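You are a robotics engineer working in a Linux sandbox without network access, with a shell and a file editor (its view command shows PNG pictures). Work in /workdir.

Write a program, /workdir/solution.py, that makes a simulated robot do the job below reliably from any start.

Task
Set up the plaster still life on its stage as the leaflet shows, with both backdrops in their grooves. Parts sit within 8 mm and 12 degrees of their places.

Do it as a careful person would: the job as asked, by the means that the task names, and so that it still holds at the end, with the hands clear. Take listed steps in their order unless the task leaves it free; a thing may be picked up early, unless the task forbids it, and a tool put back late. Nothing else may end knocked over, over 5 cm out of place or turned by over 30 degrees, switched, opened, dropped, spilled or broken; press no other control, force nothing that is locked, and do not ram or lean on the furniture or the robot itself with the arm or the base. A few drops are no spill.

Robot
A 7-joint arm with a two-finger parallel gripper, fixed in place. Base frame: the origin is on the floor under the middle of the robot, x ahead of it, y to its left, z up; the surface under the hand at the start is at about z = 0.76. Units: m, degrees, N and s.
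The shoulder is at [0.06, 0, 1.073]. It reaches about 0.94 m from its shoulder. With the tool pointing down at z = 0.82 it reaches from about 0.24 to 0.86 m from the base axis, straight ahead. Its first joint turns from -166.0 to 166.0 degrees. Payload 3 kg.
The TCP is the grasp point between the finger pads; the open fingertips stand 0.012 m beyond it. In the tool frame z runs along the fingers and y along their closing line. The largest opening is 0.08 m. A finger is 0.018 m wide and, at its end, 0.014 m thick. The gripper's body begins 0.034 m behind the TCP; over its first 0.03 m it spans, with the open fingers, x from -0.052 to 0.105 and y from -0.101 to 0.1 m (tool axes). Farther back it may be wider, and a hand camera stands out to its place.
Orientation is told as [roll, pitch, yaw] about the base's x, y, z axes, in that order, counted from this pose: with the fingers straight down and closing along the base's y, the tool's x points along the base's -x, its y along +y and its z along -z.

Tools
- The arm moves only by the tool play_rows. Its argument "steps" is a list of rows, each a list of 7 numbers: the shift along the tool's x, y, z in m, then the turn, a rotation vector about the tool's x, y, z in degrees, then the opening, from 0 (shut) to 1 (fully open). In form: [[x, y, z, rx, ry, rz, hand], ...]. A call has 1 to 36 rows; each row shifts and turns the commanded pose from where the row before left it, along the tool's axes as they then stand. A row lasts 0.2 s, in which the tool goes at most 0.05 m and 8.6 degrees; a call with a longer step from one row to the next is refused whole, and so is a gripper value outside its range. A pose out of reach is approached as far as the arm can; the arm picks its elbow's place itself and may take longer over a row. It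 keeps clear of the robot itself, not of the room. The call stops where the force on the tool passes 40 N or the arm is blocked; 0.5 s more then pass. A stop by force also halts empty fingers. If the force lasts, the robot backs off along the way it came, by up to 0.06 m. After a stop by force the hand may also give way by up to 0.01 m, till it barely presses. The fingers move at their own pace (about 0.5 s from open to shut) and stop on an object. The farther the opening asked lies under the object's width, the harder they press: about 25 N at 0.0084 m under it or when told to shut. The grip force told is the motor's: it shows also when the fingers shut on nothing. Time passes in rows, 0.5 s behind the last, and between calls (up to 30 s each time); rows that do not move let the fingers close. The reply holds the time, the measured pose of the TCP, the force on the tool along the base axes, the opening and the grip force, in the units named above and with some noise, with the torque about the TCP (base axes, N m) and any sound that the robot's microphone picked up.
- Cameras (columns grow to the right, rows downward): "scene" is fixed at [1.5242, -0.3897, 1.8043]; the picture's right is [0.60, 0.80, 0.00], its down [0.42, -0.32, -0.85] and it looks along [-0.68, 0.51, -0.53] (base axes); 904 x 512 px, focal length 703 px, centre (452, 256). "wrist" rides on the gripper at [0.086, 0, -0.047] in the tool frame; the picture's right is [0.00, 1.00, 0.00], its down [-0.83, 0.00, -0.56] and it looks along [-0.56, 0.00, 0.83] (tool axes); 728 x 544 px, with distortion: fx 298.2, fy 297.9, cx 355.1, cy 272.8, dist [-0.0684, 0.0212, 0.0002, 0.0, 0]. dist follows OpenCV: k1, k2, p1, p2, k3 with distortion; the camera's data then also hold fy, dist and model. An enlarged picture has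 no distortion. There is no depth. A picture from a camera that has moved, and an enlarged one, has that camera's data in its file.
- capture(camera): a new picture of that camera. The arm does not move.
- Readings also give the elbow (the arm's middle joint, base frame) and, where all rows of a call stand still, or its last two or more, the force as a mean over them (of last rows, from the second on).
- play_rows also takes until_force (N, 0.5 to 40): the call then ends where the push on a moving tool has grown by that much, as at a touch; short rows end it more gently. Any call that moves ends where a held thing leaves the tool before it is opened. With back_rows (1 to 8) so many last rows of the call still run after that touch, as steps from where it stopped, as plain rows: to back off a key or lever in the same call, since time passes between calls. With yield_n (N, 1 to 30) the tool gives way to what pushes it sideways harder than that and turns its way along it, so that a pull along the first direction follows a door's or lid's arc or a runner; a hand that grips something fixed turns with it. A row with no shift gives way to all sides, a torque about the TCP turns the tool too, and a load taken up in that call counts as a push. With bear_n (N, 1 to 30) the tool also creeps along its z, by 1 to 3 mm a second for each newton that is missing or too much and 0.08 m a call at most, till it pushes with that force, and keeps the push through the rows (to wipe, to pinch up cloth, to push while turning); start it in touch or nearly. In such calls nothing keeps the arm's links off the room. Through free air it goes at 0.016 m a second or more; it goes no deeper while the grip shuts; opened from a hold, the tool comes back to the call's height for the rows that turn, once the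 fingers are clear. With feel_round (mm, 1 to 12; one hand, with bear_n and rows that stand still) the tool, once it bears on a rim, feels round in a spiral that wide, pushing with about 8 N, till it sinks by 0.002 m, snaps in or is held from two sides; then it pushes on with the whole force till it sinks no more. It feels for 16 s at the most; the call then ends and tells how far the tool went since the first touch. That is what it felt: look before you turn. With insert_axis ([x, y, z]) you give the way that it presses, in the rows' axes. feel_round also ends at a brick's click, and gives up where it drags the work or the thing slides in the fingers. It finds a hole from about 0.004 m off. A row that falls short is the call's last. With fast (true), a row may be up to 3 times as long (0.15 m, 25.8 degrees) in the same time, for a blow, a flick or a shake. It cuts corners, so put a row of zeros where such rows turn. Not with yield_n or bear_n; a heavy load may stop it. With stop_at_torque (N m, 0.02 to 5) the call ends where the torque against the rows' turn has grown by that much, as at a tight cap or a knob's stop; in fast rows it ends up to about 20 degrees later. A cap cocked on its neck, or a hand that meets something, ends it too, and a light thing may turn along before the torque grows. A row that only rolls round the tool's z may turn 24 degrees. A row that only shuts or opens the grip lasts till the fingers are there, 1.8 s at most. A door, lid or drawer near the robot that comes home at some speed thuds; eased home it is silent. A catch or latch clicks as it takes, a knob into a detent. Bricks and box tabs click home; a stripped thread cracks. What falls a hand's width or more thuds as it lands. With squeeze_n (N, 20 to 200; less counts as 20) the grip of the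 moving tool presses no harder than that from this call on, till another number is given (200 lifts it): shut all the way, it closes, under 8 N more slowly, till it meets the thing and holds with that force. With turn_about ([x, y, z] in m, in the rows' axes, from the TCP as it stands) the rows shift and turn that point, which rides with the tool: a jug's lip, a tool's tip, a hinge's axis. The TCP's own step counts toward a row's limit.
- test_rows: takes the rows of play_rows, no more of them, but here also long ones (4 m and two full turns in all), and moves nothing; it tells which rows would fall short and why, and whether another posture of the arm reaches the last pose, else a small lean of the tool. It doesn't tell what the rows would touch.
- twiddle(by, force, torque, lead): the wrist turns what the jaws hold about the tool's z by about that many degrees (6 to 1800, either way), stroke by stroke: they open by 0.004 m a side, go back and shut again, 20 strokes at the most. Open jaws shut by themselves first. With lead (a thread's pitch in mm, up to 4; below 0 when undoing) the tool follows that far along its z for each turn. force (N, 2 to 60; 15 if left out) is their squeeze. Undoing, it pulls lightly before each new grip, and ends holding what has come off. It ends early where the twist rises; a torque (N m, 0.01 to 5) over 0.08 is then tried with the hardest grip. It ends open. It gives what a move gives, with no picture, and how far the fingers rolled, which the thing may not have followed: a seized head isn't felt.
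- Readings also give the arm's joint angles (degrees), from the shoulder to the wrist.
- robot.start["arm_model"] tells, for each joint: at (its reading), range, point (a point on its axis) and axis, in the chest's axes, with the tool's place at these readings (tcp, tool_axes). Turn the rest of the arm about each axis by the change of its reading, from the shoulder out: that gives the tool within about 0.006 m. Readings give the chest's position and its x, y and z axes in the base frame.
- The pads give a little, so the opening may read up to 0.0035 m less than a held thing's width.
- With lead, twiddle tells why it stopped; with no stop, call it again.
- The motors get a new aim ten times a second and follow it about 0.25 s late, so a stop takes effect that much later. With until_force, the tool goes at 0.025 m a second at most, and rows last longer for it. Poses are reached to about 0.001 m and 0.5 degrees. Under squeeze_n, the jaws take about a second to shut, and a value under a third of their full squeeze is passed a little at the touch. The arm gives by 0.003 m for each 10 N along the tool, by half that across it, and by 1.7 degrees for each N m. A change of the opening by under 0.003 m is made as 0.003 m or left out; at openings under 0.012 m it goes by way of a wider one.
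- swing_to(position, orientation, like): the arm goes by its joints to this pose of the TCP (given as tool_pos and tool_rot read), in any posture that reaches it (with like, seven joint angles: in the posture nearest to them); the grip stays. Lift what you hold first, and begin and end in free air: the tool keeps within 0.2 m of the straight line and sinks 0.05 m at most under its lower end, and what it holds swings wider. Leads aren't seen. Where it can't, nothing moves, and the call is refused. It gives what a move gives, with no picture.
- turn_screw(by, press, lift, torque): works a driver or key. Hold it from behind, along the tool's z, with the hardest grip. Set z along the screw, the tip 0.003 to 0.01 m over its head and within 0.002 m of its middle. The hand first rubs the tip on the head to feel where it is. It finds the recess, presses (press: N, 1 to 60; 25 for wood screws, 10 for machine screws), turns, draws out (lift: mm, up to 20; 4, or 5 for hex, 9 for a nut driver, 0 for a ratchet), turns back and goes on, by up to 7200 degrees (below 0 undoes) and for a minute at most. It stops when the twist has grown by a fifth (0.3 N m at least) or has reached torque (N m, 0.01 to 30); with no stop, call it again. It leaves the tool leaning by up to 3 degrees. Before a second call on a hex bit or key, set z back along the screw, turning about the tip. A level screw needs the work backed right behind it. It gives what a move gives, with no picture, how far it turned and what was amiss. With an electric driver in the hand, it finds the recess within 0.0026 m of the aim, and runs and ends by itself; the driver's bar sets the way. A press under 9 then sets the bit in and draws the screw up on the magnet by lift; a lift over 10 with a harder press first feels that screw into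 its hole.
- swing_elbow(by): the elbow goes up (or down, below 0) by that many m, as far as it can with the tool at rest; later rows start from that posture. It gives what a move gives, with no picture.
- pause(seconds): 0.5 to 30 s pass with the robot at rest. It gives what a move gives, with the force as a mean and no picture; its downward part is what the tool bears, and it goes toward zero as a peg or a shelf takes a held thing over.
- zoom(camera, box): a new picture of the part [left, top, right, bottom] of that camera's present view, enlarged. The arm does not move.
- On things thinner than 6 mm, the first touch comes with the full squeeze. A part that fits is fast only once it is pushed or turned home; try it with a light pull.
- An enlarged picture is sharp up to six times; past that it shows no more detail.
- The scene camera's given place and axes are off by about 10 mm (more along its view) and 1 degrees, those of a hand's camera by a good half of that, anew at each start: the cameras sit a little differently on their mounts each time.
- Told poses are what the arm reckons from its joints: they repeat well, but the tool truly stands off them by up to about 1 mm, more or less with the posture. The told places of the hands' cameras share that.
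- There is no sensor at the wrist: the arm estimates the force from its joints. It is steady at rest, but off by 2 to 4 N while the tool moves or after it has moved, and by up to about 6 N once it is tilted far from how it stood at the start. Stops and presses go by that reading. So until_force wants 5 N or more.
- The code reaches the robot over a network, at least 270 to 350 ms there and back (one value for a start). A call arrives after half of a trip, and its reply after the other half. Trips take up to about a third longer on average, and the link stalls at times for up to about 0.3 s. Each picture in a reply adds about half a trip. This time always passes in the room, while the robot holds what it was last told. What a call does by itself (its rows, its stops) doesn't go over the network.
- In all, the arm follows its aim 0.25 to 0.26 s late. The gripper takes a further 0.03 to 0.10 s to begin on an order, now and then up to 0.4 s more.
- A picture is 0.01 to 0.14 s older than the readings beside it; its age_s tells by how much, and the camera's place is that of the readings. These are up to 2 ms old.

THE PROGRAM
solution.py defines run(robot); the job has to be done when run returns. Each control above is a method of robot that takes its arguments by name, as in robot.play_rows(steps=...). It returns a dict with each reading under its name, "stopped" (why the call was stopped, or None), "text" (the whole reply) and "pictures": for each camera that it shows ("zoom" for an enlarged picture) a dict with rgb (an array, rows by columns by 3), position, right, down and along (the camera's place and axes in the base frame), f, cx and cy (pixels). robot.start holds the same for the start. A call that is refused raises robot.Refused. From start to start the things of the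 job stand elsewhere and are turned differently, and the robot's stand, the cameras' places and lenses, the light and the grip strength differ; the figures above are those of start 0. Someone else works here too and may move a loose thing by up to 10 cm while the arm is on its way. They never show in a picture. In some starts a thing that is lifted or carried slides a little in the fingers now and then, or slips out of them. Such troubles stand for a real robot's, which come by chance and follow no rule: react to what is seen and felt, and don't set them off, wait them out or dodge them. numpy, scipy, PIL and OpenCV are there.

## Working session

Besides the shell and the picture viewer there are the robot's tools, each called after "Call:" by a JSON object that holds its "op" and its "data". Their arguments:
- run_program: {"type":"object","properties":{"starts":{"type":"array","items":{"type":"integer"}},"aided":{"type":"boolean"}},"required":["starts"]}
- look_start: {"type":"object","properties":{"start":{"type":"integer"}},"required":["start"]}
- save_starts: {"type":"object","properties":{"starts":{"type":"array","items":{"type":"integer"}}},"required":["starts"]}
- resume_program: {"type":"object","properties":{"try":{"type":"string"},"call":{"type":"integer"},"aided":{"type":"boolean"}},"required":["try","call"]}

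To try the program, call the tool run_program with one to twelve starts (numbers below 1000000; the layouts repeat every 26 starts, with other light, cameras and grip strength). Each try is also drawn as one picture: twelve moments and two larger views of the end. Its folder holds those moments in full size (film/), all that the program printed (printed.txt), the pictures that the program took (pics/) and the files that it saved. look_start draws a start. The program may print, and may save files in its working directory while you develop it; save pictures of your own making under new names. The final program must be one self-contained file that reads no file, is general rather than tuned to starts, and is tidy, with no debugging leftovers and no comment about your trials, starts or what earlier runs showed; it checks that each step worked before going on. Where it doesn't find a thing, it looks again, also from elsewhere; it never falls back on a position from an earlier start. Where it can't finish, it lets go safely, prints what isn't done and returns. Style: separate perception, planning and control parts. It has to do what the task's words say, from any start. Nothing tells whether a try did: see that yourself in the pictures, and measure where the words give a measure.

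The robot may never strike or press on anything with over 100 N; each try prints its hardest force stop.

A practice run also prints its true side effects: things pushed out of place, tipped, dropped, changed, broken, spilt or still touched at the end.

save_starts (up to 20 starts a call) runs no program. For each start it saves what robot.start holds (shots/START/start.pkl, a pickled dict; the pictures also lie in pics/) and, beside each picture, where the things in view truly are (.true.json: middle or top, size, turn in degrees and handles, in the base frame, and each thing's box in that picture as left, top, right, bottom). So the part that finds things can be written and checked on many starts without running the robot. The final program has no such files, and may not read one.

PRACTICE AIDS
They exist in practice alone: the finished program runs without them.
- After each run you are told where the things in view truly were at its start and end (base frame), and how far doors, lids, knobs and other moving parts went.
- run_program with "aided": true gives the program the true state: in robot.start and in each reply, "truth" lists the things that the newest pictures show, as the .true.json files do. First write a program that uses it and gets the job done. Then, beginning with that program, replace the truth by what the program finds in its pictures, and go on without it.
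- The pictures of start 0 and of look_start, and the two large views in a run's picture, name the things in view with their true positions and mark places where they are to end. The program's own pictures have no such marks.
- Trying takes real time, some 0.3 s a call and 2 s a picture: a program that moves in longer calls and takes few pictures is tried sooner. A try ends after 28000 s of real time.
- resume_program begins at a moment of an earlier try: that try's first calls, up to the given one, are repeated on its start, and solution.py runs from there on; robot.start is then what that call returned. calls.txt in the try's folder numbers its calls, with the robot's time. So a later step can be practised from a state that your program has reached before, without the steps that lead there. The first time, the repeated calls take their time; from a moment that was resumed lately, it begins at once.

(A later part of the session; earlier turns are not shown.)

```bash
cd /workdir; cat src/55_planner.py
```

```text
# ======================================================================================
# Planning: stances, transfers and pushes
# ======================================================================================

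FINGER_ROOM = 0.007
RELEASE_ROOM = 0.004
LEAST_GAP = 0.0025
LEAST_SPARE = 6.0
STEEPEST_TILT = 68.0
HOVER = 0.06
EASY_COST, FAIR_COST, ANY_COST = 5.0, 9.0, 1000.0
CUBE_RUN_UPS = np.array([0.066, 0.08, 0.094])

# A backdrop is tipped so far, dipped so deep into its groove, and slid from short of its end to past it.
TIP_ANGLE, BITE, RUN_UP, OVERRUN = 6.0, 0.006, 0.006, 0.0035

Places = namedtuple("Places", "poses costs")
Stance = namedtuple("Stance", "cost tool joints place")
Transfer = namedtuple("Transfer", "cost grasp pick target")
Push = namedtuple("Push", "cost tool joints opening end")


def only(T):
    return Places(T[None], np.zeros(1))


def way_out(T):
    """Upward, but between the open fingers."""
    y = T[..., :3, 1]
    return unit(UP - y[..., 2:] * y)


def tilt_of(T):
    return angle_between(T[..., :3, 2], -UP)


def travel(q, q_now):
    """The cost of the joints' way from where they are, if that is given."""
    return 0.0 if q_now is None else np.abs(q - q_now).sum(1) / 150


def misplacement(name, T, goal):
    """How far (m) and how much turned (degrees) a thing is from a goal, or from one that looks the same."""
    goals = goal @ SYMMETRIES[name]
    distance, angle = pose_gap(T, goals)
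    if name in ("tube", "cone"):
        angle = angle_between(T[:3, 2], goals[:, :3, 2])
    return distance[0], 0.0 if name == "ball" else angle.min()


def fingertips_at(rotations, opening, point, inward, floor, top=np.inf):
    """Tool poses whose fingertips, no lower than the floor, touch at a point an upright face that ends at the top."""
    tips = apply(pose(rotations), boxy_shape(hand_blocks(opening)[[0, FINGER_BLOCKS // 2]]).points)
    rise = floor - tips[..., 2].min(1, keepdims=True)
    depth = np.where(tips[..., 2] + rise < top, tips @ inward, -1.0)
    leading = (depth > depth.max(1, keepdims=True) - 0.001)[..., None]
    position = point - (tips * leading).sum(1) / leading.sum(1)
    return pose(rotations, np.hstack([position[:, :2], rise]))


class Planner:
    """Chooses what the arm can reach without touching anything that it shouldn't."""

    def __init__(self, kinematics, scene):
        self.kinematics, self.scene = kinematics, scene

    def supposing(self, without=()):
        """A planner for a copy of the scene, which may be changed to try things out."""
        scene = deepcopy(self.scene)
        scene.poses = {name: T for name, T in scene.poses.items() if name not in without}
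        return Planner(self.kinematics, scene)

    def surroundings(self, *without):
        return self.scene.world(without), self.scene.clutter()

    # ---------------------------------------------------------------- stances

    def rate(self, T, opening, surroundings, name, at):
        """The cost (infinite if impossible) of lowering the hand to each pose, at a thing; and the joint angles."""
        world, clutter = surroundings
        cost, q = np.full(len(T), np.inf), np.zeros((len(T), 7))
        hand = hand_shape(opening)
        k = np.flatnonzero(tilt_of(T) < STEEPEST_TILT)
        k = k[hand.clearance(T[k], world) > LEAST_GAP]
        to_thing = inverse(np.broadcast_to(at, T.shape)[k])
        way = [shifted(T[k], height * way_out(T[k])) for height in np.linspace(0, HOVER, 4)]
        own = np.min([hand.clearance(to_thing @ poses, SHAPES[name]) for poses in way], 0)
        gap = np.min([hand.clearance(poses, world) for poses in way], 0)
        k, own, gap = (values[(own > 0.0015) & (gap > LEAST_GAP)] for values in (k, own, gap))
        if not len(k):
            return cost, q
        q[k], spare = self.kinematics.solve(T[k])
        spare = np.minimum(spare, self.kinematics.solve(shifted(T[k], HOVER * UP), q[k])[1])
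        gap = np.minimum(gap, arm_clearance(self.kinematics, q[k], world))
        cost[k] = (8 * ramp(gap, 0.014, 0.0) ** 2 + 6 * ramp(spare, 35, 0) ** 2 + (tilt_of(T[k]) / 40) ** 2
                   + 3 * ramp(own, RELEASE_ROOM, 0.0) + 8 * ramp(hand.clearance(T[k], clutter), 0.012, -0.005))
        cost[k[(gap < LEAST_GAP) | (spare < LEAST_SPARE)]] = np.inf
        return cost, q

    def stance(self, name, places, grasp, room, surroundings, bound=ANY_COST, q_now=None):
        """The best pose of the tool that has this grasp on a thing at one of the places; None if none is under the bound."""
        tools = (places.poses[:, None] @ SYMMETRIES[name] @ grasp.tool).reshape(-1, 4, 4)
        at, extra = (np.repeat(values, len(SYMMETRIES[name]), 0) for values in places)
        least = np.where(tilt_of(tools) < STEEPEST_TILT, extra + (tilt_of(tools) / 40) ** 2, np.inf)
        best, best_rank, order = None, np.inf, np.argsort(least)
        for first in range(0, len(order), 150):
            k = order[first:first + 150]
            k = k[least[k] < min(bound, best_rank)]
            if not len(k):
                break
            cost, q = self.rate(tools[k], grasp.span + 2 * room, surroundings, name, at[k])
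            cost += extra[k]
            rank = np.where(cost < bound, cost + travel(q, q_now), np.inf)
            i = np.argmin(rank)
            if rank[i] < best_rank:
                best, best_rank = Stance(cost[i], tools[k[i]], q[i], at[k[i]]), rank[i]
        return best

    def can_hold(self, name, places, room, bound):
        """Whether there is a grasp on a thing at one of the places that costs less than the bound."""
        around = self.surroundings(name)
        return any(self.stance(name, places, grasp, room, around, bound) for grasp in GRASPS[name])

    # ---------------------------------------------------------------- places

    def room_at(self, name, T):
        """The gap to the other things with this one just above each of the poses."""
        others = self.scene.world((name, *BASES))
        return SHAPES[name].clearance(shifted(T, 0.02 * UP), others)

    def targets(self, name):
        """Where to set a thing down on the stage. The cube stops short: it is pushed from there."""
        goal = self.scene.goal(name)
        if name in RESTS_ON and RESTS_ON[name] in self.scene.poses:
            off = (self.scene.poses[RESTS_ON[name]] - self.scene.goal(RESTS_ON[name]))[:3, 3] * [1, 1, 0]
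            goal = shifted(goal, off if name == "ball" else 0.6 * off)
        places = only(goal)
        if name == "cube":
            starts = goal @ pose(None, -CUBE_RUN_UPS[:, None] * EY)
            places = Places(starts, 30 * (CUBE_RUN_UPS - CUBE_RUN_UPS[0]) + [self.cube_push(T, goal).cost for T in starts])
        taken = np.minimum(self.room_at(name, places.poses), self.room_at(name, goal[None])) < 0.002
        return Places(places.poses, np.where(taken, np.inf, places.costs))

    def free_spots(self, name):
        """A few roomy points on the cast board, or failing that on the table near it, and their costs."""
        board = self.scene.poses["board"]
        local = grid(np.linspace(-0.12, 0.12, 9), np.linspace(-0.055, 0.045, 5), [0])
        on_board = apply(board, local[np.linalg.norm(local - BOARD_POCKET, axis=1) > 0.045])
        cells = TABLE_CELLS[self.scene.bare & (np.linalg.norm(TABLE_CELLS - board[:3, 3], axis=1) < 0.3)]
        cells = cells[(self.scene.table_margin(cells) > 0.06) & (self.scene.solids([name])[1:].distance(cells) > 0.05)]
        spots = np.vstack([on_board, cells])
        room = self.scene.screens([name]).distance(spots + 0.03 * UP)
        costs = (3 * ramp(room, 0.12, 0.04) + 3.0 * (spots[:, 2] < BOARD_TOP - 0.005)
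                 + 3 * ramp(STAGE.moved(self.scene.poses["stage"]).distance(spots), 0.14, 0.05))
        chosen = []
        for k in np.argsort(costs + np.linalg.norm(spots - board[:3, 3], axis=1)):
            if room[k] > 0.045 and len(chosen) < 4 and all(np.linalg.norm(spots[k] - spots[j]) > 0.07 for j in chosen):
                chosen.append(k)
        return spots[chosen], costs[chosen]

    def laid_out(self, name, attitudes, attitude_costs):
        """The places of a part in each of the attitudes at each of the free spots."""
        spots, costs = self.free_spots(name)
        heights = -(VERTICES[name] @ attitudes[:, 2].T).min(0)
        poses = pose(attitudes[None], spots[:, None] + heights[:, None] * UP)
        return Places(poses.reshape(-1, 4, 4), np.add.outer(costs, attitude_costs).ravel())

    def rests(self, name):
        """Where a thing can stand for the time being."""
        board = self.scene.poses["board"]
        if name in BACKDROPS:
            slot = self.scene.slots(name)[1][None]
            return Places(slot, np.where(self.room_at(name, slot) > 0.002, 0.0, np.inf))
        attitudes = board[:3, :3] @ turn(UP, {"cube": [0, 30, 60], "prism": [0, 30]}.get(name, [0]))
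        costs = np.zeros(len(attitudes))
        for share in (0.4, 0.7, 1.0) if name in SAFE_LEAN else ():
            attitudes = np.concatenate([attitudes, leaning(share * SAFE_LEAN[name], 12)])
            costs = np.append(costs, [0.5 + 3 * share ** 2] * 12)
        places = self.laid_out(name, attitudes, costs)
        pocket = pose(None, apply(board, BOARD_POCKET + 0.019 * UP))[None]
        if name == "ball" and self.room_at(name, pocket)[0] > 0.015:
            return Places(np.concatenate([pocket, places.poses]), np.append(0.0, places.costs + 4))
        return places

    def lying_rests(self, name):
        """Where a part can lie, best across the arm's reach, to be stood up from there."""
        headings = np.arange(0, 360, 45)
        outward = self.kinematics.outward(self.scene.poses["board"][:3, 3])
        return self.laid_out(name, turn(UP, headings) @ LYING[name], 3 * np.abs(turn(UP, headings)[:, :, 0] @ outward))

    # ---------------------------------------------------------------- transfers

    def transfer(self, name, targets, q_now=None):
        """The best way to take a thing to one of the targets, or None."""
        source, around = self.scene.poses[name], self.surroundings(name)
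        if self.room_at(name, source[None])[0] < -0.005 or not np.isfinite(targets.costs).any():
            return None
        best, bound = None, ANY_COST
        for grasp in GRASPS[name]:
            left = bound - grasp.cost
            pick = self.stance(name, only(source), grasp, FINGER_ROOM, around, left - targets.costs.min(), q_now)
            place = pick and self.stance(name, targets, grasp, RELEASE_ROOM, around, left - pick.cost)
            if place:
                bound = grasp.cost + pick.cost + place.cost
                best = Transfer(bound, grasp, pick, place.place)
        return best

    def is_lying(self, name):
        return name in LYING and misplacement(name, self.scene.poses[name], np.eye(4))[1] > 40

    def way_aside(self, name, q_now=None):
        """The best transfer of a thing to a rest, upright if it can be; or None."""
        return (self.transfer(name, self.rests(name), q_now)
                or (self.transfer(name, self.lying_rests(name), q_now) if self.is_lying(name) else None))

    def way_to_stage(self, name, q_now=None):
        """The best transfer of a thing to the stage, or to a rest where it can be gripped anew for that; or None."""
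        targets = self.targets(name)
        direct = self.transfer(name, targets, q_now)
        if name in BACKDROPS or (direct and (direct.cost < FAIR_COST or not self.is_lying(name))):
            return direct
        if not direct and not self.can_hold(name, targets, RELEASE_ROOM, ANY_COST):
            return None
        return (self.transfer(name, self.rests(name), q_now) or direct) if direct else self.way_aside(name, q_now)

    def hindrance(self, name, way):
        """A thing that has to be put aside so that the way, a method of the planner, finds a transfer; or None."""
        poses = self.scene.poses
        ends = np.array([poses[name][:3, 3], self.scene.goal(name)[:3, 3]])
        gaps = {other: SHAPES[other].blocks.moved(poses[other]).distance(ends).min()
                for other in PLACES if other != name and other in poses}
        near = [other for other in gaps if gaps[other] < 0.16]
        near.sort(key=lambda other: (self.scene.is_over("stage", poses[other]), other in BACKDROPS, gaps[other]))
        for count, other in enumerate(near, 1):
            if way(self.supposing(without=near[:count]), name):
                return other
        return None

    def stranded_by(self, name, names):
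        """One of the named parts that the hand can take now, but hardly once this thing is in its place; or None."""
        then = self.supposing()
        then.scene.poses[name] = self.scene.goal(name)
        for other in names:
            if other in PARTS and other != name and self.scene.knows(other):
                source = only(self.scene.poses[other])
                if (pose_gap(source.poses[0], then.scene.poses[name])[0] < 0.22
                        and not then.can_hold(other, source, FINGER_ROOM, FAIR_COST)
                        and self.can_hold(other, source, FINGER_ROOM, FAIR_COST)):
                    return other
        return None

    def lead_in(self, slot, tool, q):
        """For the held backdrop, seated with the tool at this pose: the best end to lead with, as a direction
        along the groove, and the tool's pose with the backdrop tipped up on that end's corner."""
        name, held, grasp = self.scene.held
        body, things = hand_shape(grasp.span) + SHAPES[name].moved(held), self.scene.world(BASES)
        half_width, _, half_height = BACKDROPS[name].half
        choices = []
        for along in (slot[:3, 0], -slot[:3, 0]):
            corner = slot[:3, 3] + half_width * along - half_height * UP
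            tipped = turned_about(tool, corner, turn(np.cross(UP, along), TIP_ANGLE))
            ends = shifted(tipped, np.outer([-RUN_UP, OVERRUN], along) + 0.02 * UP)
            gap, spare = body.clearance(ends, things).min(), self.kinematics.solve(ends, q)[1].min()
            lever = (corner - tool[:3, 3]) @ along
            choices.append((4 * ramp(gap, 0.008, -0.008) + ramp(spare, 20, -20) + lever / 0.05, along, tipped))
        return min(choices, key=lambda choice: choice[0])[1:]

    # ---------------------------------------------------------------- pushes

    def push(self, name, T, touches, way, opening, standoff, q_now=None):
        """The best of the touching poses from which to push a thing at T along the way."""
        around = self.surroundings(name)
        starts, ends = shifted(touches, -standoff * unit(way)), shifted(touches, way)
        cost, q = self.rate(starts, opening, around, name, T)
        cost += self.rate(ends, opening, around, name, shifted(T, way + standoff * unit(way)))[0]
        k = np.argmin(cost + travel(q, q_now))
        return Push(cost[k] / 2, starts[k], q[k], opening, ends[k])

    def cube_push(self, T, goal, q_now=None):
        """Pushing the cube to the goal by its front, with the flat back of an open finger."""
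        normal = goal[:3, 1]
        way = (goal[:3, 3] - T[:3, 3]) * [1, 1, 0]
        tilts = goal[:3, :3] @ turn(EY, np.arange(-40, 41, 10))
        rotations = np.concatenate([tilts @ DOWN, tilts @ DOWN @ turn(UP, 180)])
        touches = fingertips_at(rotations, FULL_OPENING, T[:3, 3] - 0.024 * normal, normal, STAGE_TOP + 0.034)
        return self.push("cube", T, touches, way, FULL_OPENING, 0.007, q_now)

    def can_set(self, names, bound):
        """Whether the arm can set these things on the stage, one after the other, each for less than the bound."""
        trial = self.supposing()
        for name in names:
            if not trial.can_hold(name, trial.targets(name), RELEASE_ROOM, bound):
                return False
            trial.scene.poses[name] = trial.scene.goal(name)
        return True

    def stage_wish(self, names, allowance):
        """The shift toward the robot that the stage needs for these things to be set on it; None if it needs none.

        Within the allowance it is shifted for ease, beyond it only as far as it must be."""
        stage = self.scene.poses["stage"]
        inward = -self.kinematics.outward(stage[:3, 3])
        trial = self.supposing(without=["board", *names])
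        trial.scene.bare[:] = True
        for nearer in np.append(0, np.arange(0.022, 0.15, 0.011)):
            trial.scene.move_base("stage", shifted(stage, nearer * inward))
            if trial.can_set(names, EASY_COST if nearer + 0.011 <= allowance else ANY_COST):
                return nearer * inward if nearer else None
        return None

    def stage_push(self, wish):
        """A push on the stage's side, through its middle, that shifts it as near to the wish as can be."""
        stage = self.scene.poses["stage"]
        inward = -self.kinematics.outward(stage[:3, 3])
        world, clutter = self.surroundings("stage", *self.scene.riders("stage"))
        others = Shape(world.blocks[1:], np.vstack([world.points, clutter.points]))
        least_gap = min(0.004, SHAPES["stage"].clearance(stage[None], others)[0] - 0.001)
        leans = turn(np.cross(UP, inward), np.arange(0, 61, 15))
        rotations = np.concatenate([lean @ turn(UP, np.arange(0, 360, 20)) @ DOWN for lean in leans])
        best = Push(np.inf, None, None, 0.0, None)
        for side, slant in grid(np.arange(4) * 90, [-22, -11, 0, 11, 22]):
            normal, direction = (stage[:3, :3] @ turn(UP, side + angle) @ EX for angle in (0, slant))
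            if direction @ inward < 0.3:
                continue
            lengths = np.linspace(1, 0.3, 5) * min(0.05, np.linalg.norm(wish), 0.9 * (wish @ inward) / (direction @ inward))
            ends = shifted(stage, lengths[:, None] * direction)
            fine = ((SHAPES["stage"].clearance(ends, others) > least_gap)
                    & (self.scene.table_margin(ends[:, :3, 3]) > 0.07))
            if fine.any():
                way = lengths[fine][0] * direction
                point = stage[:3, 3] - direction * STAGE.halves[0, int(side) // 90 % 2] / (direction @ normal)
                touches = fingertips_at(rotations, 0.0, point + 0.003 * direction, normal, TABLE + 0.006, STAGE_TOP - 0.002)
                push = self.push("stage", stage, touches, way, 0.0, 0.014)
                cost = push.cost + 200 * (np.linalg.norm(wish - way) - way @ inward)
                best = push._replace(cost=cost) if cost < best.cost else best
        return best
```

```bash
cd /workdir; cat src/57_routes.py src/60_arm.py
```

```text
# ======================================================================================
# Planning: viewpoints and routes
# ======================================================================================

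CRUISE_FLOOR = TABLE + 0.1
VIEWING_FLOOR = TABLE + 0.15
CRUISE_GAP = 0.018
SAG = 0.025

Sights = namedtuple("Sights", "directions costs")
Load = namedtuple("Load", "body held")


class Navigator:
    """Finds places to look from, and free ways for the hand with what it holds."""

    def __init__(self, kinematics, scene):
        self.kinematics, self.scene = kinematics, scene

    def load(self, opening):
        hand, held = hand_shape(opening), self.scene.held
        thing = SHAPES[held.name].moved(held.pose) if held else None
        return Load(hand + thing if held else hand, thing)

    def sights_about(self, target, out, side):
        """A line of sight that leans outward and sideways from straight down; or, if need be, more outward."""
        outward, more = self.kinematics.outward(target), np.array([0.0, 0.3, 0.7])
        wanted = unit(out * outward + side * np.cross(UP, outward) - UP)
        return Sights(unit(wanted + more[:, None] * outward), 600 * more)

    def open_sights(self, points, distance, screens, earlier, normal=None):
        """Lines of sight that show the points, best unlike the earlier ones and not along a face with this normal."""
        target = points.mean(0)
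        directions = unit(np.vstack([ring(0.25, -1, 6), ring(0.5, -1, 12), ring(0.85, -1, 12)]))
        costs = np.array([1500 * screens.crossed(target - distance * d, points).mean() for d in directions])
        costs += 100 * ramp(directions[:, 2], -0.85, -0.75) + 100 * ramp(directions @ self.kinematics.outward(target), 0.1, -0.5)
        for age, direction in enumerate(earlier[::-1]):
            costs += 900 / (1 + age) * ramp(angle_between(directions, direction), 48, 10) ** 2
        if normal is not None:
            costs += 900 * ramp(np.abs(directions @ normal), 0.55, 0.1)
        return Sights(directions, costs)

    def viewpoint(self, camera, target, sights, distance, q_now, load, roll=None):
        """A stance whose camera looks at the target along one of the sights, or None."""
        k, farther, pitch, spin = grid(np.argsort(sights.costs)[:14], [0, 0.06, 0.14], [0, -14], np.arange(0, 360, 15)).T
        sight = sights.directions[k.astype(int)]
        axes = turn(sight, spin) @ axes_from_z(sight, [0.6, 0.8, 0]) @ turn(EX, pitch)
        T = pose(axes, target - (distance + farther)[:, None] * sight) @ inverse(camera.mount)
        cost = sights.costs[k.astype(int)] + 1500 * farther - pitch
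        fine = (tilt_of(T) < STEEPEST_TILT) & (apply(T, load.body.blocks.corners())[..., 2].min(1) > VIEWING_FLOOR)
        if not fine.any():
            return None
        T, cost = T[fine], cost[fine]
        q, spare = self.kinematics.solve(T)
        cost += np.abs(q - q_now) @ [1, 1, 1, 1, 1, 1, 0.5] + (0 if roll is None else 3 * np.abs(q[:, 6] - roll))
        order, world = np.argsort(cost), self.scene.world()
        order = order[spare[order] > 12]
        for k in np.array_split(order, len(order) // 60 + 1):
            k = k[(load.body.clearance(T[k], world) > 0.025) & (arm_clearance(self.kinematics, q[k], world) > 0.02)]
            if len(k):
                return Stance(cost[k[0]], T[k[0]], q[k[0]], None)
        return None

    def route(self, start, q_start, goal, q_goal, load):
        """The legs (up, across, down) of a free way between two poses, or None.

        It leaves room for a held thing to sag in the fingers."""
        world = self.scene.world()

        def gaps(path):
            gap = load.body.clearance(path, world)
            return np.minimum(gap, load.held.clearance(shifted(path, -SAG * UP), world)) if load.held else gap

        share = np.linspace(0, 1, 40)[:, None]
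        joints = q_start + share * (q_goal - q_start)
        rotations = self.kinematics.forward(joints)[0][:, :3, :3]
        choices = grid(np.arange(0, 0.26, 0.02), [0, 0.04, 0.1, -0.04], [0, 0.3, 0.7], [0, 1, 2])
        choices = choices[np.argsort(np.abs(choices) @ [1, 0.7, 0.08, 0.01])]
        if pose_gap(start, goal)[1] < 20 and np.linalg.norm(goal[:2, 3] - start[:2, 3]) < 0.03:
            rotations = Slerp([0, 1], Rotation.from_matrix([start[:3, :3], goal[:3, :3]]))(share[:, 0]).as_matrix()
            choices = np.vstack([[-1, 0, 0, 0], choices])
        direct = pose(rotations, (1 - share) * start[:3, 3] + share * goal[:3, 3])
        direct[0], direct[-1] = start, goal
        outward = self.kinematics.outward(direct[:, :3, 3])
        lowest = apply(direct, load.body.points)[..., 2].min(1, keepdims=True)
        profiles = (1.0, ramp(share, 1.0, 0.6), ramp(share, 0.0, 0.4))
        end_gaps = gaps(direct[[0, -1]]) - 0.003
        end_spare = min(0.0, self.kinematics.solve(direct[[0, -1]], joints[[0, -1]])[1].min() - 3)
        for extra, bow, pull, profile in choices:
            lift = np.maximum(CRUISE_FLOOR + extra - lowest, 0) * profiles[int(profile)]
            across = shifted(direct, lift * UP - outward * (bow * np.sin(np.pi * share) + pull * lift))
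            legs = [between(start, across[0], 0.01, 5), across, between(across[-1], goal, 0.01, 5)]
            path = np.concatenate(legs)
            from_ends = np.linalg.norm((path[:, None, :3, 3] - direct[[0, -1], :3, 3]) * [1, 1, 0], axis=2)
            least = np.minimum((end_gaps + 0.25 * from_ends).min(1), CRUISE_GAP)
            if any(np.any(gaps(path[::stride]) < least[::stride]) for stride in (9, 1)):
                continue
            guess = np.concatenate([[q_start] * len(legs[0]), joints, [q_goal] * len(legs[2])])
            q, spare = self.kinematics.solve(path, guess)
            if spare.min() >= end_spare and arm_clearance(self.kinematics, q, world).min() > 0:
                return legs
        return None


# ======================================================================================
# Control: the arm
# ======================================================================================

ROWS_PER_CALL = 36
BRISK, STEADY, SLOW, CREEP = 0.036, 0.02, 0.008, 0.0012
DEGREES_PER_METRE = 220.0
GUARD_FORCE, TOUCH_FORCE = 11.0, 6.0


class Setback(Exception):
    """A step did not go as planned."""


class NoView(Setback):
    """The camera can't be brought to see a place."""


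class Impasse(Exception):
    """The job can't be finished."""


def tool_pose(reply):
    return pose(Rotation.from_euler("xyz", reply["tool_rot"], degrees=True).as_matrix() @ DOWN, reply["tool_pos"])


def paced(start, path, step):
    """Poses along the path, one for each row, that speed up to the step and slow down again."""
    path = np.concatenate([start[None], np.reshape(path, (-1, 4, 4))])
    distance, angle = pose_gap(path[:-1], path[1:])
    along = np.concatenate([[0], np.cumsum(np.maximum(distance, angle / DEGREES_PER_METRE) + 1e-9)])
    n = int(np.ceil(along[-1] / step)) + 2 * (along[-1] > SLOW)
    speeds = np.minimum(np.minimum(np.arange(1, n + 1), np.arange(n, 0, -1)), 2)
    marks = np.minimum(np.cumsum(speeds) / speeds.sum() * along[-1], along[-1])
    return pose(Slerp(along, Rotation.from_matrix(path[:, :3, :3]))(marks).as_matrix(),
                np.stack([np.interp(marks, along, p) for p in path[:, :3, 3].T], 1))


class Arm:
    """Moves the tool through poses in the base frame, and keeps the latest readings."""

    def __init__(self, robot):
        self.robot = robot
        self.hand = 1.0
        self._note(robot.start)

    def _note(self, reply):
        self.reply = reply
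        self.tool, self.joints = tool_pose(reply), np.array(reply["joint angles"], float)
        self.opening, self.force = reply["finger_gap"], np.array(reply["ft_force"], float)

    def play(self, poses, **options):
        """One row for each pose; gives the reason if the arm was stopped on the way."""
        steps = inverse(np.concatenate([self.tool[None], poses[:-1]])) @ poses
        turns = Rotation.from_matrix(steps[:, :3, :3]).as_rotvec(degrees=True)
        rows = np.column_stack([steps[:, :3, 3], turns, np.full(len(steps), self.hand)]).tolist()
        for first in range(0, len(rows), ROWS_PER_CALL):
            try:
                self._note(self.robot.play_rows(steps=rows[first:first + ROWS_PER_CALL], **options))
            except self.robot.Refused as refusal:
                return str(refusal)
            if self.reply["stopped"]:
                return self.reply["stopped"]
        return None

    def follow(self, legs, step, **options):
        """Goes along the legs of a way, with one step or one for each leg; gives the reason if it was stopped."""
        poses = [self.tool[None]]
        for leg, leg_step in zip(legs, np.resize(step, len(legs))):
            poses.append(paced(poses[-1][-1], leg, leg_step))
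        return self.play(np.concatenate(poses[1:]), **options)

    def move(self, legs, step, **options):
        """Goes along a way that should be free."""
        stopped = self.follow(legs, step, **options)
        if stopped:
            raise Setback(f"the arm was stopped: {stopped}")

    def settle(self, T, distance=0.0006, angle=0.15):
        """Goes the last bit to a pose, till the readings agree with it."""
        for _ in range(2):
            if np.all(np.array(pose_gap(self.tool, T)) < [distance, angle]):
                return
            self.play(np.concatenate([paced(self.tool, T, SLOW), [T, T]]))

    def set_opening(self, opening):
        hand = float(np.clip(opening / FULL_OPENING, 0, 1))
        if hand != self.hand:
            self.hand = hand
            self.play(np.array([self.tool] * 3))

    def lower(self, level, beyond):
        """Goes straight down, slowly near the level, till something is touched or it is that far below the level.

        Tells whether something was touched."""
        for _ in range(2):
            here = self.tool[2, 3]
            legs = [shifted(self.tool, (min(z, here) - here) * UP) for z in (level + 0.008, level - beyond)]
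            touched = self.follow(legs, [2 * CREEP, CREEP], until_force=TOUCH_FORCE)
            if not touched or self.tool[2, 3] < level + 0.004:
                break
        return bool(touched)


class Eyes:
    """Takes pictures with the hand camera."""

    def __init__(self, robot, arm):
        self.robot, self.arm = robot, arm
        self.camera = Camera(robot.start["pictures"]["wrist"], arm.tool)

    def wide(self):
        picture = self.robot.capture(camera="wrist")["pictures"]["wrist"]
        return View(picture, self.camera, self.arm.tool, self.arm.opening)

    def close(self, points, border=0.01):
        """An enlarged picture that takes in the points, as far as they are in view."""
        camera = self.camera
        local = apply(inverse(self.arm.tool @ camera.mount @ camera.error), points)
        depth = np.maximum(local[:, 2:], 0.01)
        pixels, margin = camera.centre + camera.f * local[:, :2] / depth, camera.f * border / depth
        low = np.clip((pixels - margin).min(0), 0, camera.size)
        high = np.clip((pixels + margin).max(0), 0, camera.size)
        size = camera.size * np.clip(((high - low) / camera.size).max(), 1 / 5, 0.99)
        corner = np.clip((low + high - size) / 2, 0, camera.size - size)
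        box = [int(value) for value in (*corner, *(corner + size))]
        picture = self.robot.zoom(camera="wrist", box=box)["pictures"]["zoom"]
        return View(picture, camera, self.arm.tool, self.arm.opening)


class Mover:
    """Takes the hand, and what it holds, along free routes."""

    def __init__(self, arm, navigator):
        self.arm, self.navigator, self.scene = arm, navigator, navigator.scene

    def _try_to_go(self, goal, q_near, stop_above=False):
        q_goal = self.navigator.kinematics.solve(goal, q_near)[0][0]
        legs = self.navigator.route(self.arm.tool, self.arm.joints, goal, q_goal, self.navigator.load(self.arm.opening))
        if legs is not None:
            self.arm.move(legs[:2] if stop_above else legs, [STEADY, STEADY if self.scene.held else BRISK, STEADY])
        return legs is not None

    def go(self, stance, height, stop_above=False):
        """Goes to a height above a stance, or only to where the way down to it begins."""
        if not self._try_to_go(shifted(stance.tool, height * way_out(stance.tool)), stance.joints, stop_above):
            raise Setback("there is no free route")

    def face(self, camera, target, sights, distance, roll=None):
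        """Brings the camera to look at the target; tells whether that could be done."""
        load = self.navigator.load(self.arm.opening)
        stance = self.navigator.viewpoint(camera, target, sights, distance, self.arm.joints, load, roll)
        return stance is not None and self._try_to_go(stance.tool, stance.joints)

    def slide(self, T, step=SLOW):
        """Goes straight to a pose near the things, and gives up if it meets anything."""
        self.arm.move([between(self.arm.tool, T, 0.01, 5)], step, until_force=GUARD_FORCE)

    def rise(self, height):
        self.arm.follow([shifted(self.arm.tool, height * way_out(self.arm.tool))], SLOW)
```

```bash
cd /workdir; cat src/70_lookout.py
```

```text
# ======================================================================================
# Looking about: keeps the scene up to date
# ======================================================================================

# The support that a fit must have for the thing to count as seen.
SUPPORT = {"stage": 0.34, "board": 0.33, "leaflet": 0.22, **dict.fromkeys(BACKDROPS, 0.35), **dict.fromkeys(PARTS, 0.43)}
STAGED_SUPPORT = {"cube": 0.3, "cone": 0.31, "tube": 0.4, "ball": 0.42, "prism": 0.42}

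# How the camera leans (outward, sideways), how far off it is and how the wrist is turned.
CALIBRATION_VIEWS = ((0.9, 0.0, 0.45, 0), (0.55, 0.45, 0.36, 70), (0.5, -0.45, 0.36, -80),
                     (0.1, 0.0, 0.3, -170), (0.3, 0.4, 0.3, -120))


class Lookout:
    """Moves the camera about, and puts what it finds into the scene."""

    def __init__(self, eyes, mover):
        self.eyes, self.mover, self.camera = eyes, mover, eyes.camera
        self.navigator, self.scene = mover.navigator, mover.scene

    def points_of(self, name):
        points = SHAPES[name].points
        return apply(self.scene.poses[name], points[::len(points) // 40])

    def screens(self, *without):
        screens, held = self.scene.screens(without), self.scene.held
        return screens + SCREENS[held.name].moved(self.mover.arm.tool @ held.pose) if held else screens

    # ---------------------------------------------------------------- taking pictures

    def views_of(self, points, count, distance, border, earlier, without=(), normal=None):
        """Enlarged pictures of the points, from sides unlike the earlier lines of sight; those are added to."""
        views, target = [], points.mean(0)
        for _ in range(count):
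            sights = self.navigator.open_sights(points, distance, self.scene.screens(without), earlier, normal)
            if self.mover.face(self.camera, target, sights, distance):
                views.append(self.eyes.close(points, border))
                earlier.append(unit(target - views[-1].eye))
        if not views:
            raise NoView("there is no place to look from")
        return views

    def views_round(self, centre, radius, count, earlier):
        """Pictures of the table round a point."""
        points = np.append(centre[:2], BOARD_TOP) + np.vstack([ring(radius, 0.02, 12), ring(radius / 2, 0.02, 8)])
        views = self.views_of(points, count, 0.22 + 0.8 * radius, 0.0, earlier)
        self.note_table(views)
        return views

    def overviews(self, azimuths):
        """Wide pictures from high up, toward each of these sides in turn."""
        for azimuth in azimuths:
            target = 0.62 * turn(UP, azimuth) @ EX + TABLE * UP
            if self.mover.face(self.camera, target, self.navigator.sights_about(target, 0.25, 0), 0.66, roll=0):
                yield self.eyes.wide()

    def note_table(self, views):
        for view in views:
            near = np.linalg.norm(TABLE_CELLS - view.eye, axis=1) < 1.0
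            self.scene.bare[near] |= shows_cloth(view, TABLE_CELLS[near])
        self.scene.bare |= self.scene.solids()[1:].distance(TABLE_CELLS) < 0.002

    # ---------------------------------------------------------------- the first look

    def survey(self):
        """Finds the stage, the leaflet, the cast board and the things on it, and calibrates the camera."""
        views = []
        for view in self.overviews((75, 30, 52, 0, -45, 120, -95, 160)):
            views.append(view)
            if len(views) > 1 and self.find_layout(views):
                break
        else:
            raise Impasse("the stage, the cast board and the leaflet were not all found")
        self.calibrate()
        poses = self.scene.poses
        poses["leaflet"] = fit_poses(OUTLINES["leaflet"], poses["leaflet"], views, COARSE, ON_LEVEL)[0]
        self.scene.move_base("board", find_base("board", BACKDROPS, views)[0])
        self.note_table(views)
        self.look_round(poses["board"][:3, 3], 0.3, 4)

    def find_layout(self, views):
        """Whether the views, of a camera not yet calibrated, show the stage, the leaflet and the cast board."""
        gauge_colours(self.camera, views[0])
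        stage, _ = find_base("stage", (), views)
        support = max(best_fit(OUTLINES["stage"], stage @ jolts(0.01), [view], COARSE[1:], FREE[[0, 1, 2, 5]])[1]
                      for view in views)
        trace("overview stage", support)
        if support < SUPPORT["stage"]:
            return False
        gauge_colours_on_stage(self.camera, stage, views)
        (leaflet, leaflet_support), (board, board_support) = find_leaflet(views), find_base("board", BACKDROPS, views)
        trace("overview", leaflet_support, board_support)
        if leaflet_support < SUPPORT["leaflet"] or board_support < SUPPORT["board"] / 3:
            return False
        self.scene.poses.update(stage=stage, leaflet=leaflet, board=board)
        self.scene.poses.update({name: self.scene.slots(name)[1] for name in BACKDROPS})
        return True

    def calibrate(self):
        for _ in range(3):
            stage, views = self.scene.poses["stage"], []
            for out, side, distance, roll in CALIBRATION_VIEWS:
                sights = self.navigator.sights_about(stage[:3, 3], out, side)
                if self.mover.face(self.camera, stage[:3, 3], sights, distance, roll):
                    views.append(self.eyes.close(self.points_of("stage"), 0.02))
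            stage, support = calibrate(self.camera, stage, views)
            trace("calibration", support, len(views), self.camera.error[:3, 3] * 1000)
            if support > 0.55:
                self.scene.put("stage", stage)
                gauge_colours_on_stage(self.camera, stage, views)
                self.note_table(views)
                return
            self.camera.error = np.eye(4)
            self.scene.put("stage", find_base("stage", (), list(self.overviews((70, 45, 20))), near=stage)[0])
        raise Impasse("the camera could not be calibrated")

    # ---------------------------------------------------------------- following the things

    def plate_screens(self, name):
        """What may hide a backdrop's edges: its foot may be down in a groove."""
        return sum((BASES[base].moved(self.scene.poses[base]) for base in BASES), self.screens(name))

    def fit_loose(self, name, guesses, views):
        stage, solids = self.scene.poses["stage"], self.scene.solids([name])
        return fit_loose_backdrop(name, guesses, stage, views, self.screens(name), solids)

    def fit(self, name, views):
        """The pose of a thing that should be near where it was, and its support as a share of what it needs."""
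        T, screens, needed = self.scene.poses[name], self.screens(name), SUPPORT[name]
        if name in BASES:
            T, support = follow_base(name, T, views, screens)
        elif name in BACKDROPS and self.scene.slot_of(name) is not None:
            T, support = fit_in_slot(name, self.scene.slot_of(name), views, self.plate_screens(name))
        elif name in BACKDROPS:
            T, support = self.fit_loose(name, T @ jolts(0.006), views)
        elif self.scene.staged(name) is not None:
            T, support = follow_staged_part(name, self.scene.staged(name), views, screens)
            needed = STAGED_SUPPORT[name]
        else:
            freedom = FREE if len(views) > 1 else ON_LEVEL
            T, support = follow_part(name, T, views, screens, self.scene.solids([name]), freedom)
        return T, support / needed

    def follow(self, name, views, least=1.0):
        """Measures a thing anew; tells whether it is there, and else puts its place in doubt."""
        T, share = self.fit(name, views)
        old = self.scene.poses[name]
        trace("follow", name, len(views), share, (T - old)[:3, 3] * 1000, misplacement(name, T, old)[1] if name in PLACES else pose_gap(T, old)[1])
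        if share < least:
            self.scene.doubted.add(name)
        elif name in BASES:
            self.scene.move_base(name, T)
        else:
            self.scene.put(name, T)
        return self.scene.knows(name)

    def shows(self, name, views, least):
        return name in self.scene.poses and shown(name, self.scene.poses[name], views, self.screens(name)) > least

    def review(self, views, names, bases=tuple(BASES)):
        """Measures the stage, the cast board and the named things, if the views show them; gives those borne out."""
        for base in bases:
            if self.shows(base, views, 0.9) and not self.follow(base, views):
                self.search_base(base)
        return [name for name in names
                if self.shows(name, views, 1.5 if name in BACKDROPS else 1.2) and self.follow(name, views)]

    def confirm(self, name):
        """Checks a thing from where the hand is, and if in doubt from elsewhere; tells whether it is where it was.

        If so, the hand ends where it began."""
        before, arm = self.scene.poses[name], self.mover.arm
        views, here = [self.eyes.close(self.points_of(name), 0.02)], Stance(0.0, arm.tool, arm.joints, None)
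        least_shown, least_share = (0.3, 1.0) if name in BASES else (0.6, 0.75)
        if not self.shows(name, views, least_shown) or self.follow(name, views, least_share):
            return True
        (self.search_base if name in BASES else self.examine)(name)
        if pose_gap(before, self.scene.poses[name])[0] > 0.004:
            return False
        self.mover.go(here, 0.0)
        return True

    def examine(self, name):
        """Measures a backdrop or a part from close by, and looks for it if it isn't where it was."""
        earlier = []
        for _ in range(4):
            if name not in self.scene.poses or (name in BACKDROPS and name in self.scene.doubted):
                self.hunt(name)
            T = self.scene.poses[name]
            distance, normal = (0.36, T[:3, 1]) if name in BACKDROPS else (0.27, None)
            views = self.views_of(self.points_of(name), 2, distance, 0.07, earlier, [name], normal)
            neighbours = [other for other in PARTS
                          if other != name and self.scene.knows(other) and self.scene.staged(other) is None]
            if name in self.review(views, [name] + neighbours):
                return
            if name in PARTS:
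                self.search_parts(views, T[:3, 3], 0.12, 3)
            if not self.scene.knows(name):
                self.hunt(name)
        raise Setback(f"the {name} could not be made out")

    # ---------------------------------------------------------------- searching

    def search_base(self, base):
        """Looks for the stage or the cast board round where it was, then all over."""
        old = self.scene.poses[base]
        riders = self.scene.riders(base)
        for attempt in range(3):
            views = self.views_round(old[:3, 3], 0.26, 2 + attempt, []) if attempt < 2 else list(self.overviews((75, 40, 5)))
            standing = [name for name in riders if name in BACKDROPS]
            T, support = find_base(base, standing, views, self.screens(*riders), near=old)
            trace("search", base, support, (T - old)[:2, 3] * 1000)
            if support > 0.7 * SUPPORT[base]:
                self.scene.move_base(base, T)
                self.follow(base, views, 0.0)
                return
        raise Impasse(f"the {base} was not found")

    def search_parts(self, views, centre, radius, extra_spots):
        """Finds in the views the parts whose places are not known."""
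        held = self.scene.held.name if self.scene.held else None
        missing = {name for name in PARTS if not self.scene.knows(name) and name != held}
        if not missing:
            return
        spots = plaster_spots(views, centre, radius, self.screens(), self.scene.solids())
        for spot in spots[self.scene.table_margin(spots) > -0.02][:len(missing) + extra_spots]:
            if missing and self.scene.screens(["leaflet"]).distance(spot) > 0.005:
                name, T, support = identify_part(spot, views, self.screens(), self.scene.solids())
                trace("spot", name, support, T[:3, 3])
                if support > SUPPORT[name] + (0 if name in missing else 0.12) and name != held:
                    self.scene.put(name, T)
                    missing.discard(name)

    def search_backdrop(self, name, views, centre, radius):
        """Looks for a backdrop in both of its grooves, and then wherever it may have fallen."""
        screens = self.plate_screens(name)
        fits = [fit_in_slot(name, slot, views, screens) for slot in self.scene.slots(name)
                if shown(name, slot, views, screens) > 1.0]
        guesses = loose_backdrop_guesses(name, views, centre, radius, screens)
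        guesses = guesses[self.scene.table_margin(guesses[:, :3, 3]) > 0][:50]
        if len(guesses):
            T, support = self.fit_loose(name, guesses, views)
            fits.append((T, 0.8 * support))
        T, support = max(fits, key=lambda fit: fit[1], default=(None, 0.0))
        trace("loose", name, [round(f[1], 2) for f in fits], T is not None and (T[:3, 3], angle_between(T[:3, 1], UP)))
        if support > SUPPORT[name]:
            self.scene.put(name, T)

    def look_round(self, centre, radius, count, earlier=None):
        """Checks all that is round a point, and finds what is missing there."""
        views = self.views_round(centre, radius, count, [] if earlier is None else earlier)
        self.review(views, BACKDROPS)
        for name in self.scene.doubted & set(BACKDROPS):
            self.search_backdrop(name, views, centre, radius)
        self.review(views, PARTS, bases=())
        self.search_parts(views, centre, 1.2 * radius, 8)

    def hunt(self, name):
        """Looks for a thing round where it was, then round the board, the stage and the leaflet."""
        board, stage, leaflet = (self.scene.poses[thing][:3, 3] for thing in ("board", "stage", "leaflet"))
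        areas = [(self.scene.poses[name][:3, 3], 0.17 if name in PARTS else 0.24)] if name in self.scene.poses else []
        areas += [(stage, 0.23), (board, 0.26), ((board + stage) / 2, 0.18), (leaflet, 0.24),
                  (1.5 * board - 0.5 * stage, 0.18), (1.7 * stage - 0.7 * board, 0.26)]
        earlier = [[] for _ in areas]
        for k in list(range(len(areas))) * 2:
            with suppress(NoView):
                self.look_round(*areas[k], 3, earlier[k])
            if self.scene.knows(name):
                return
        raise Impasse(f"the {name} was not found")

    def inspect(self):
        """Looks over the whole stage, and closely at whatever that doesn't bear out."""
        points = np.vstack([self.points_of(name) for name in PARTS])
        views = self.views_of(points, 3, 0.36, 0.09, [], PARTS)
        borne_out = self.review(views, PLACES)
        for name in PLACES:
            if name not in borne_out:
                self.examine(name)
```

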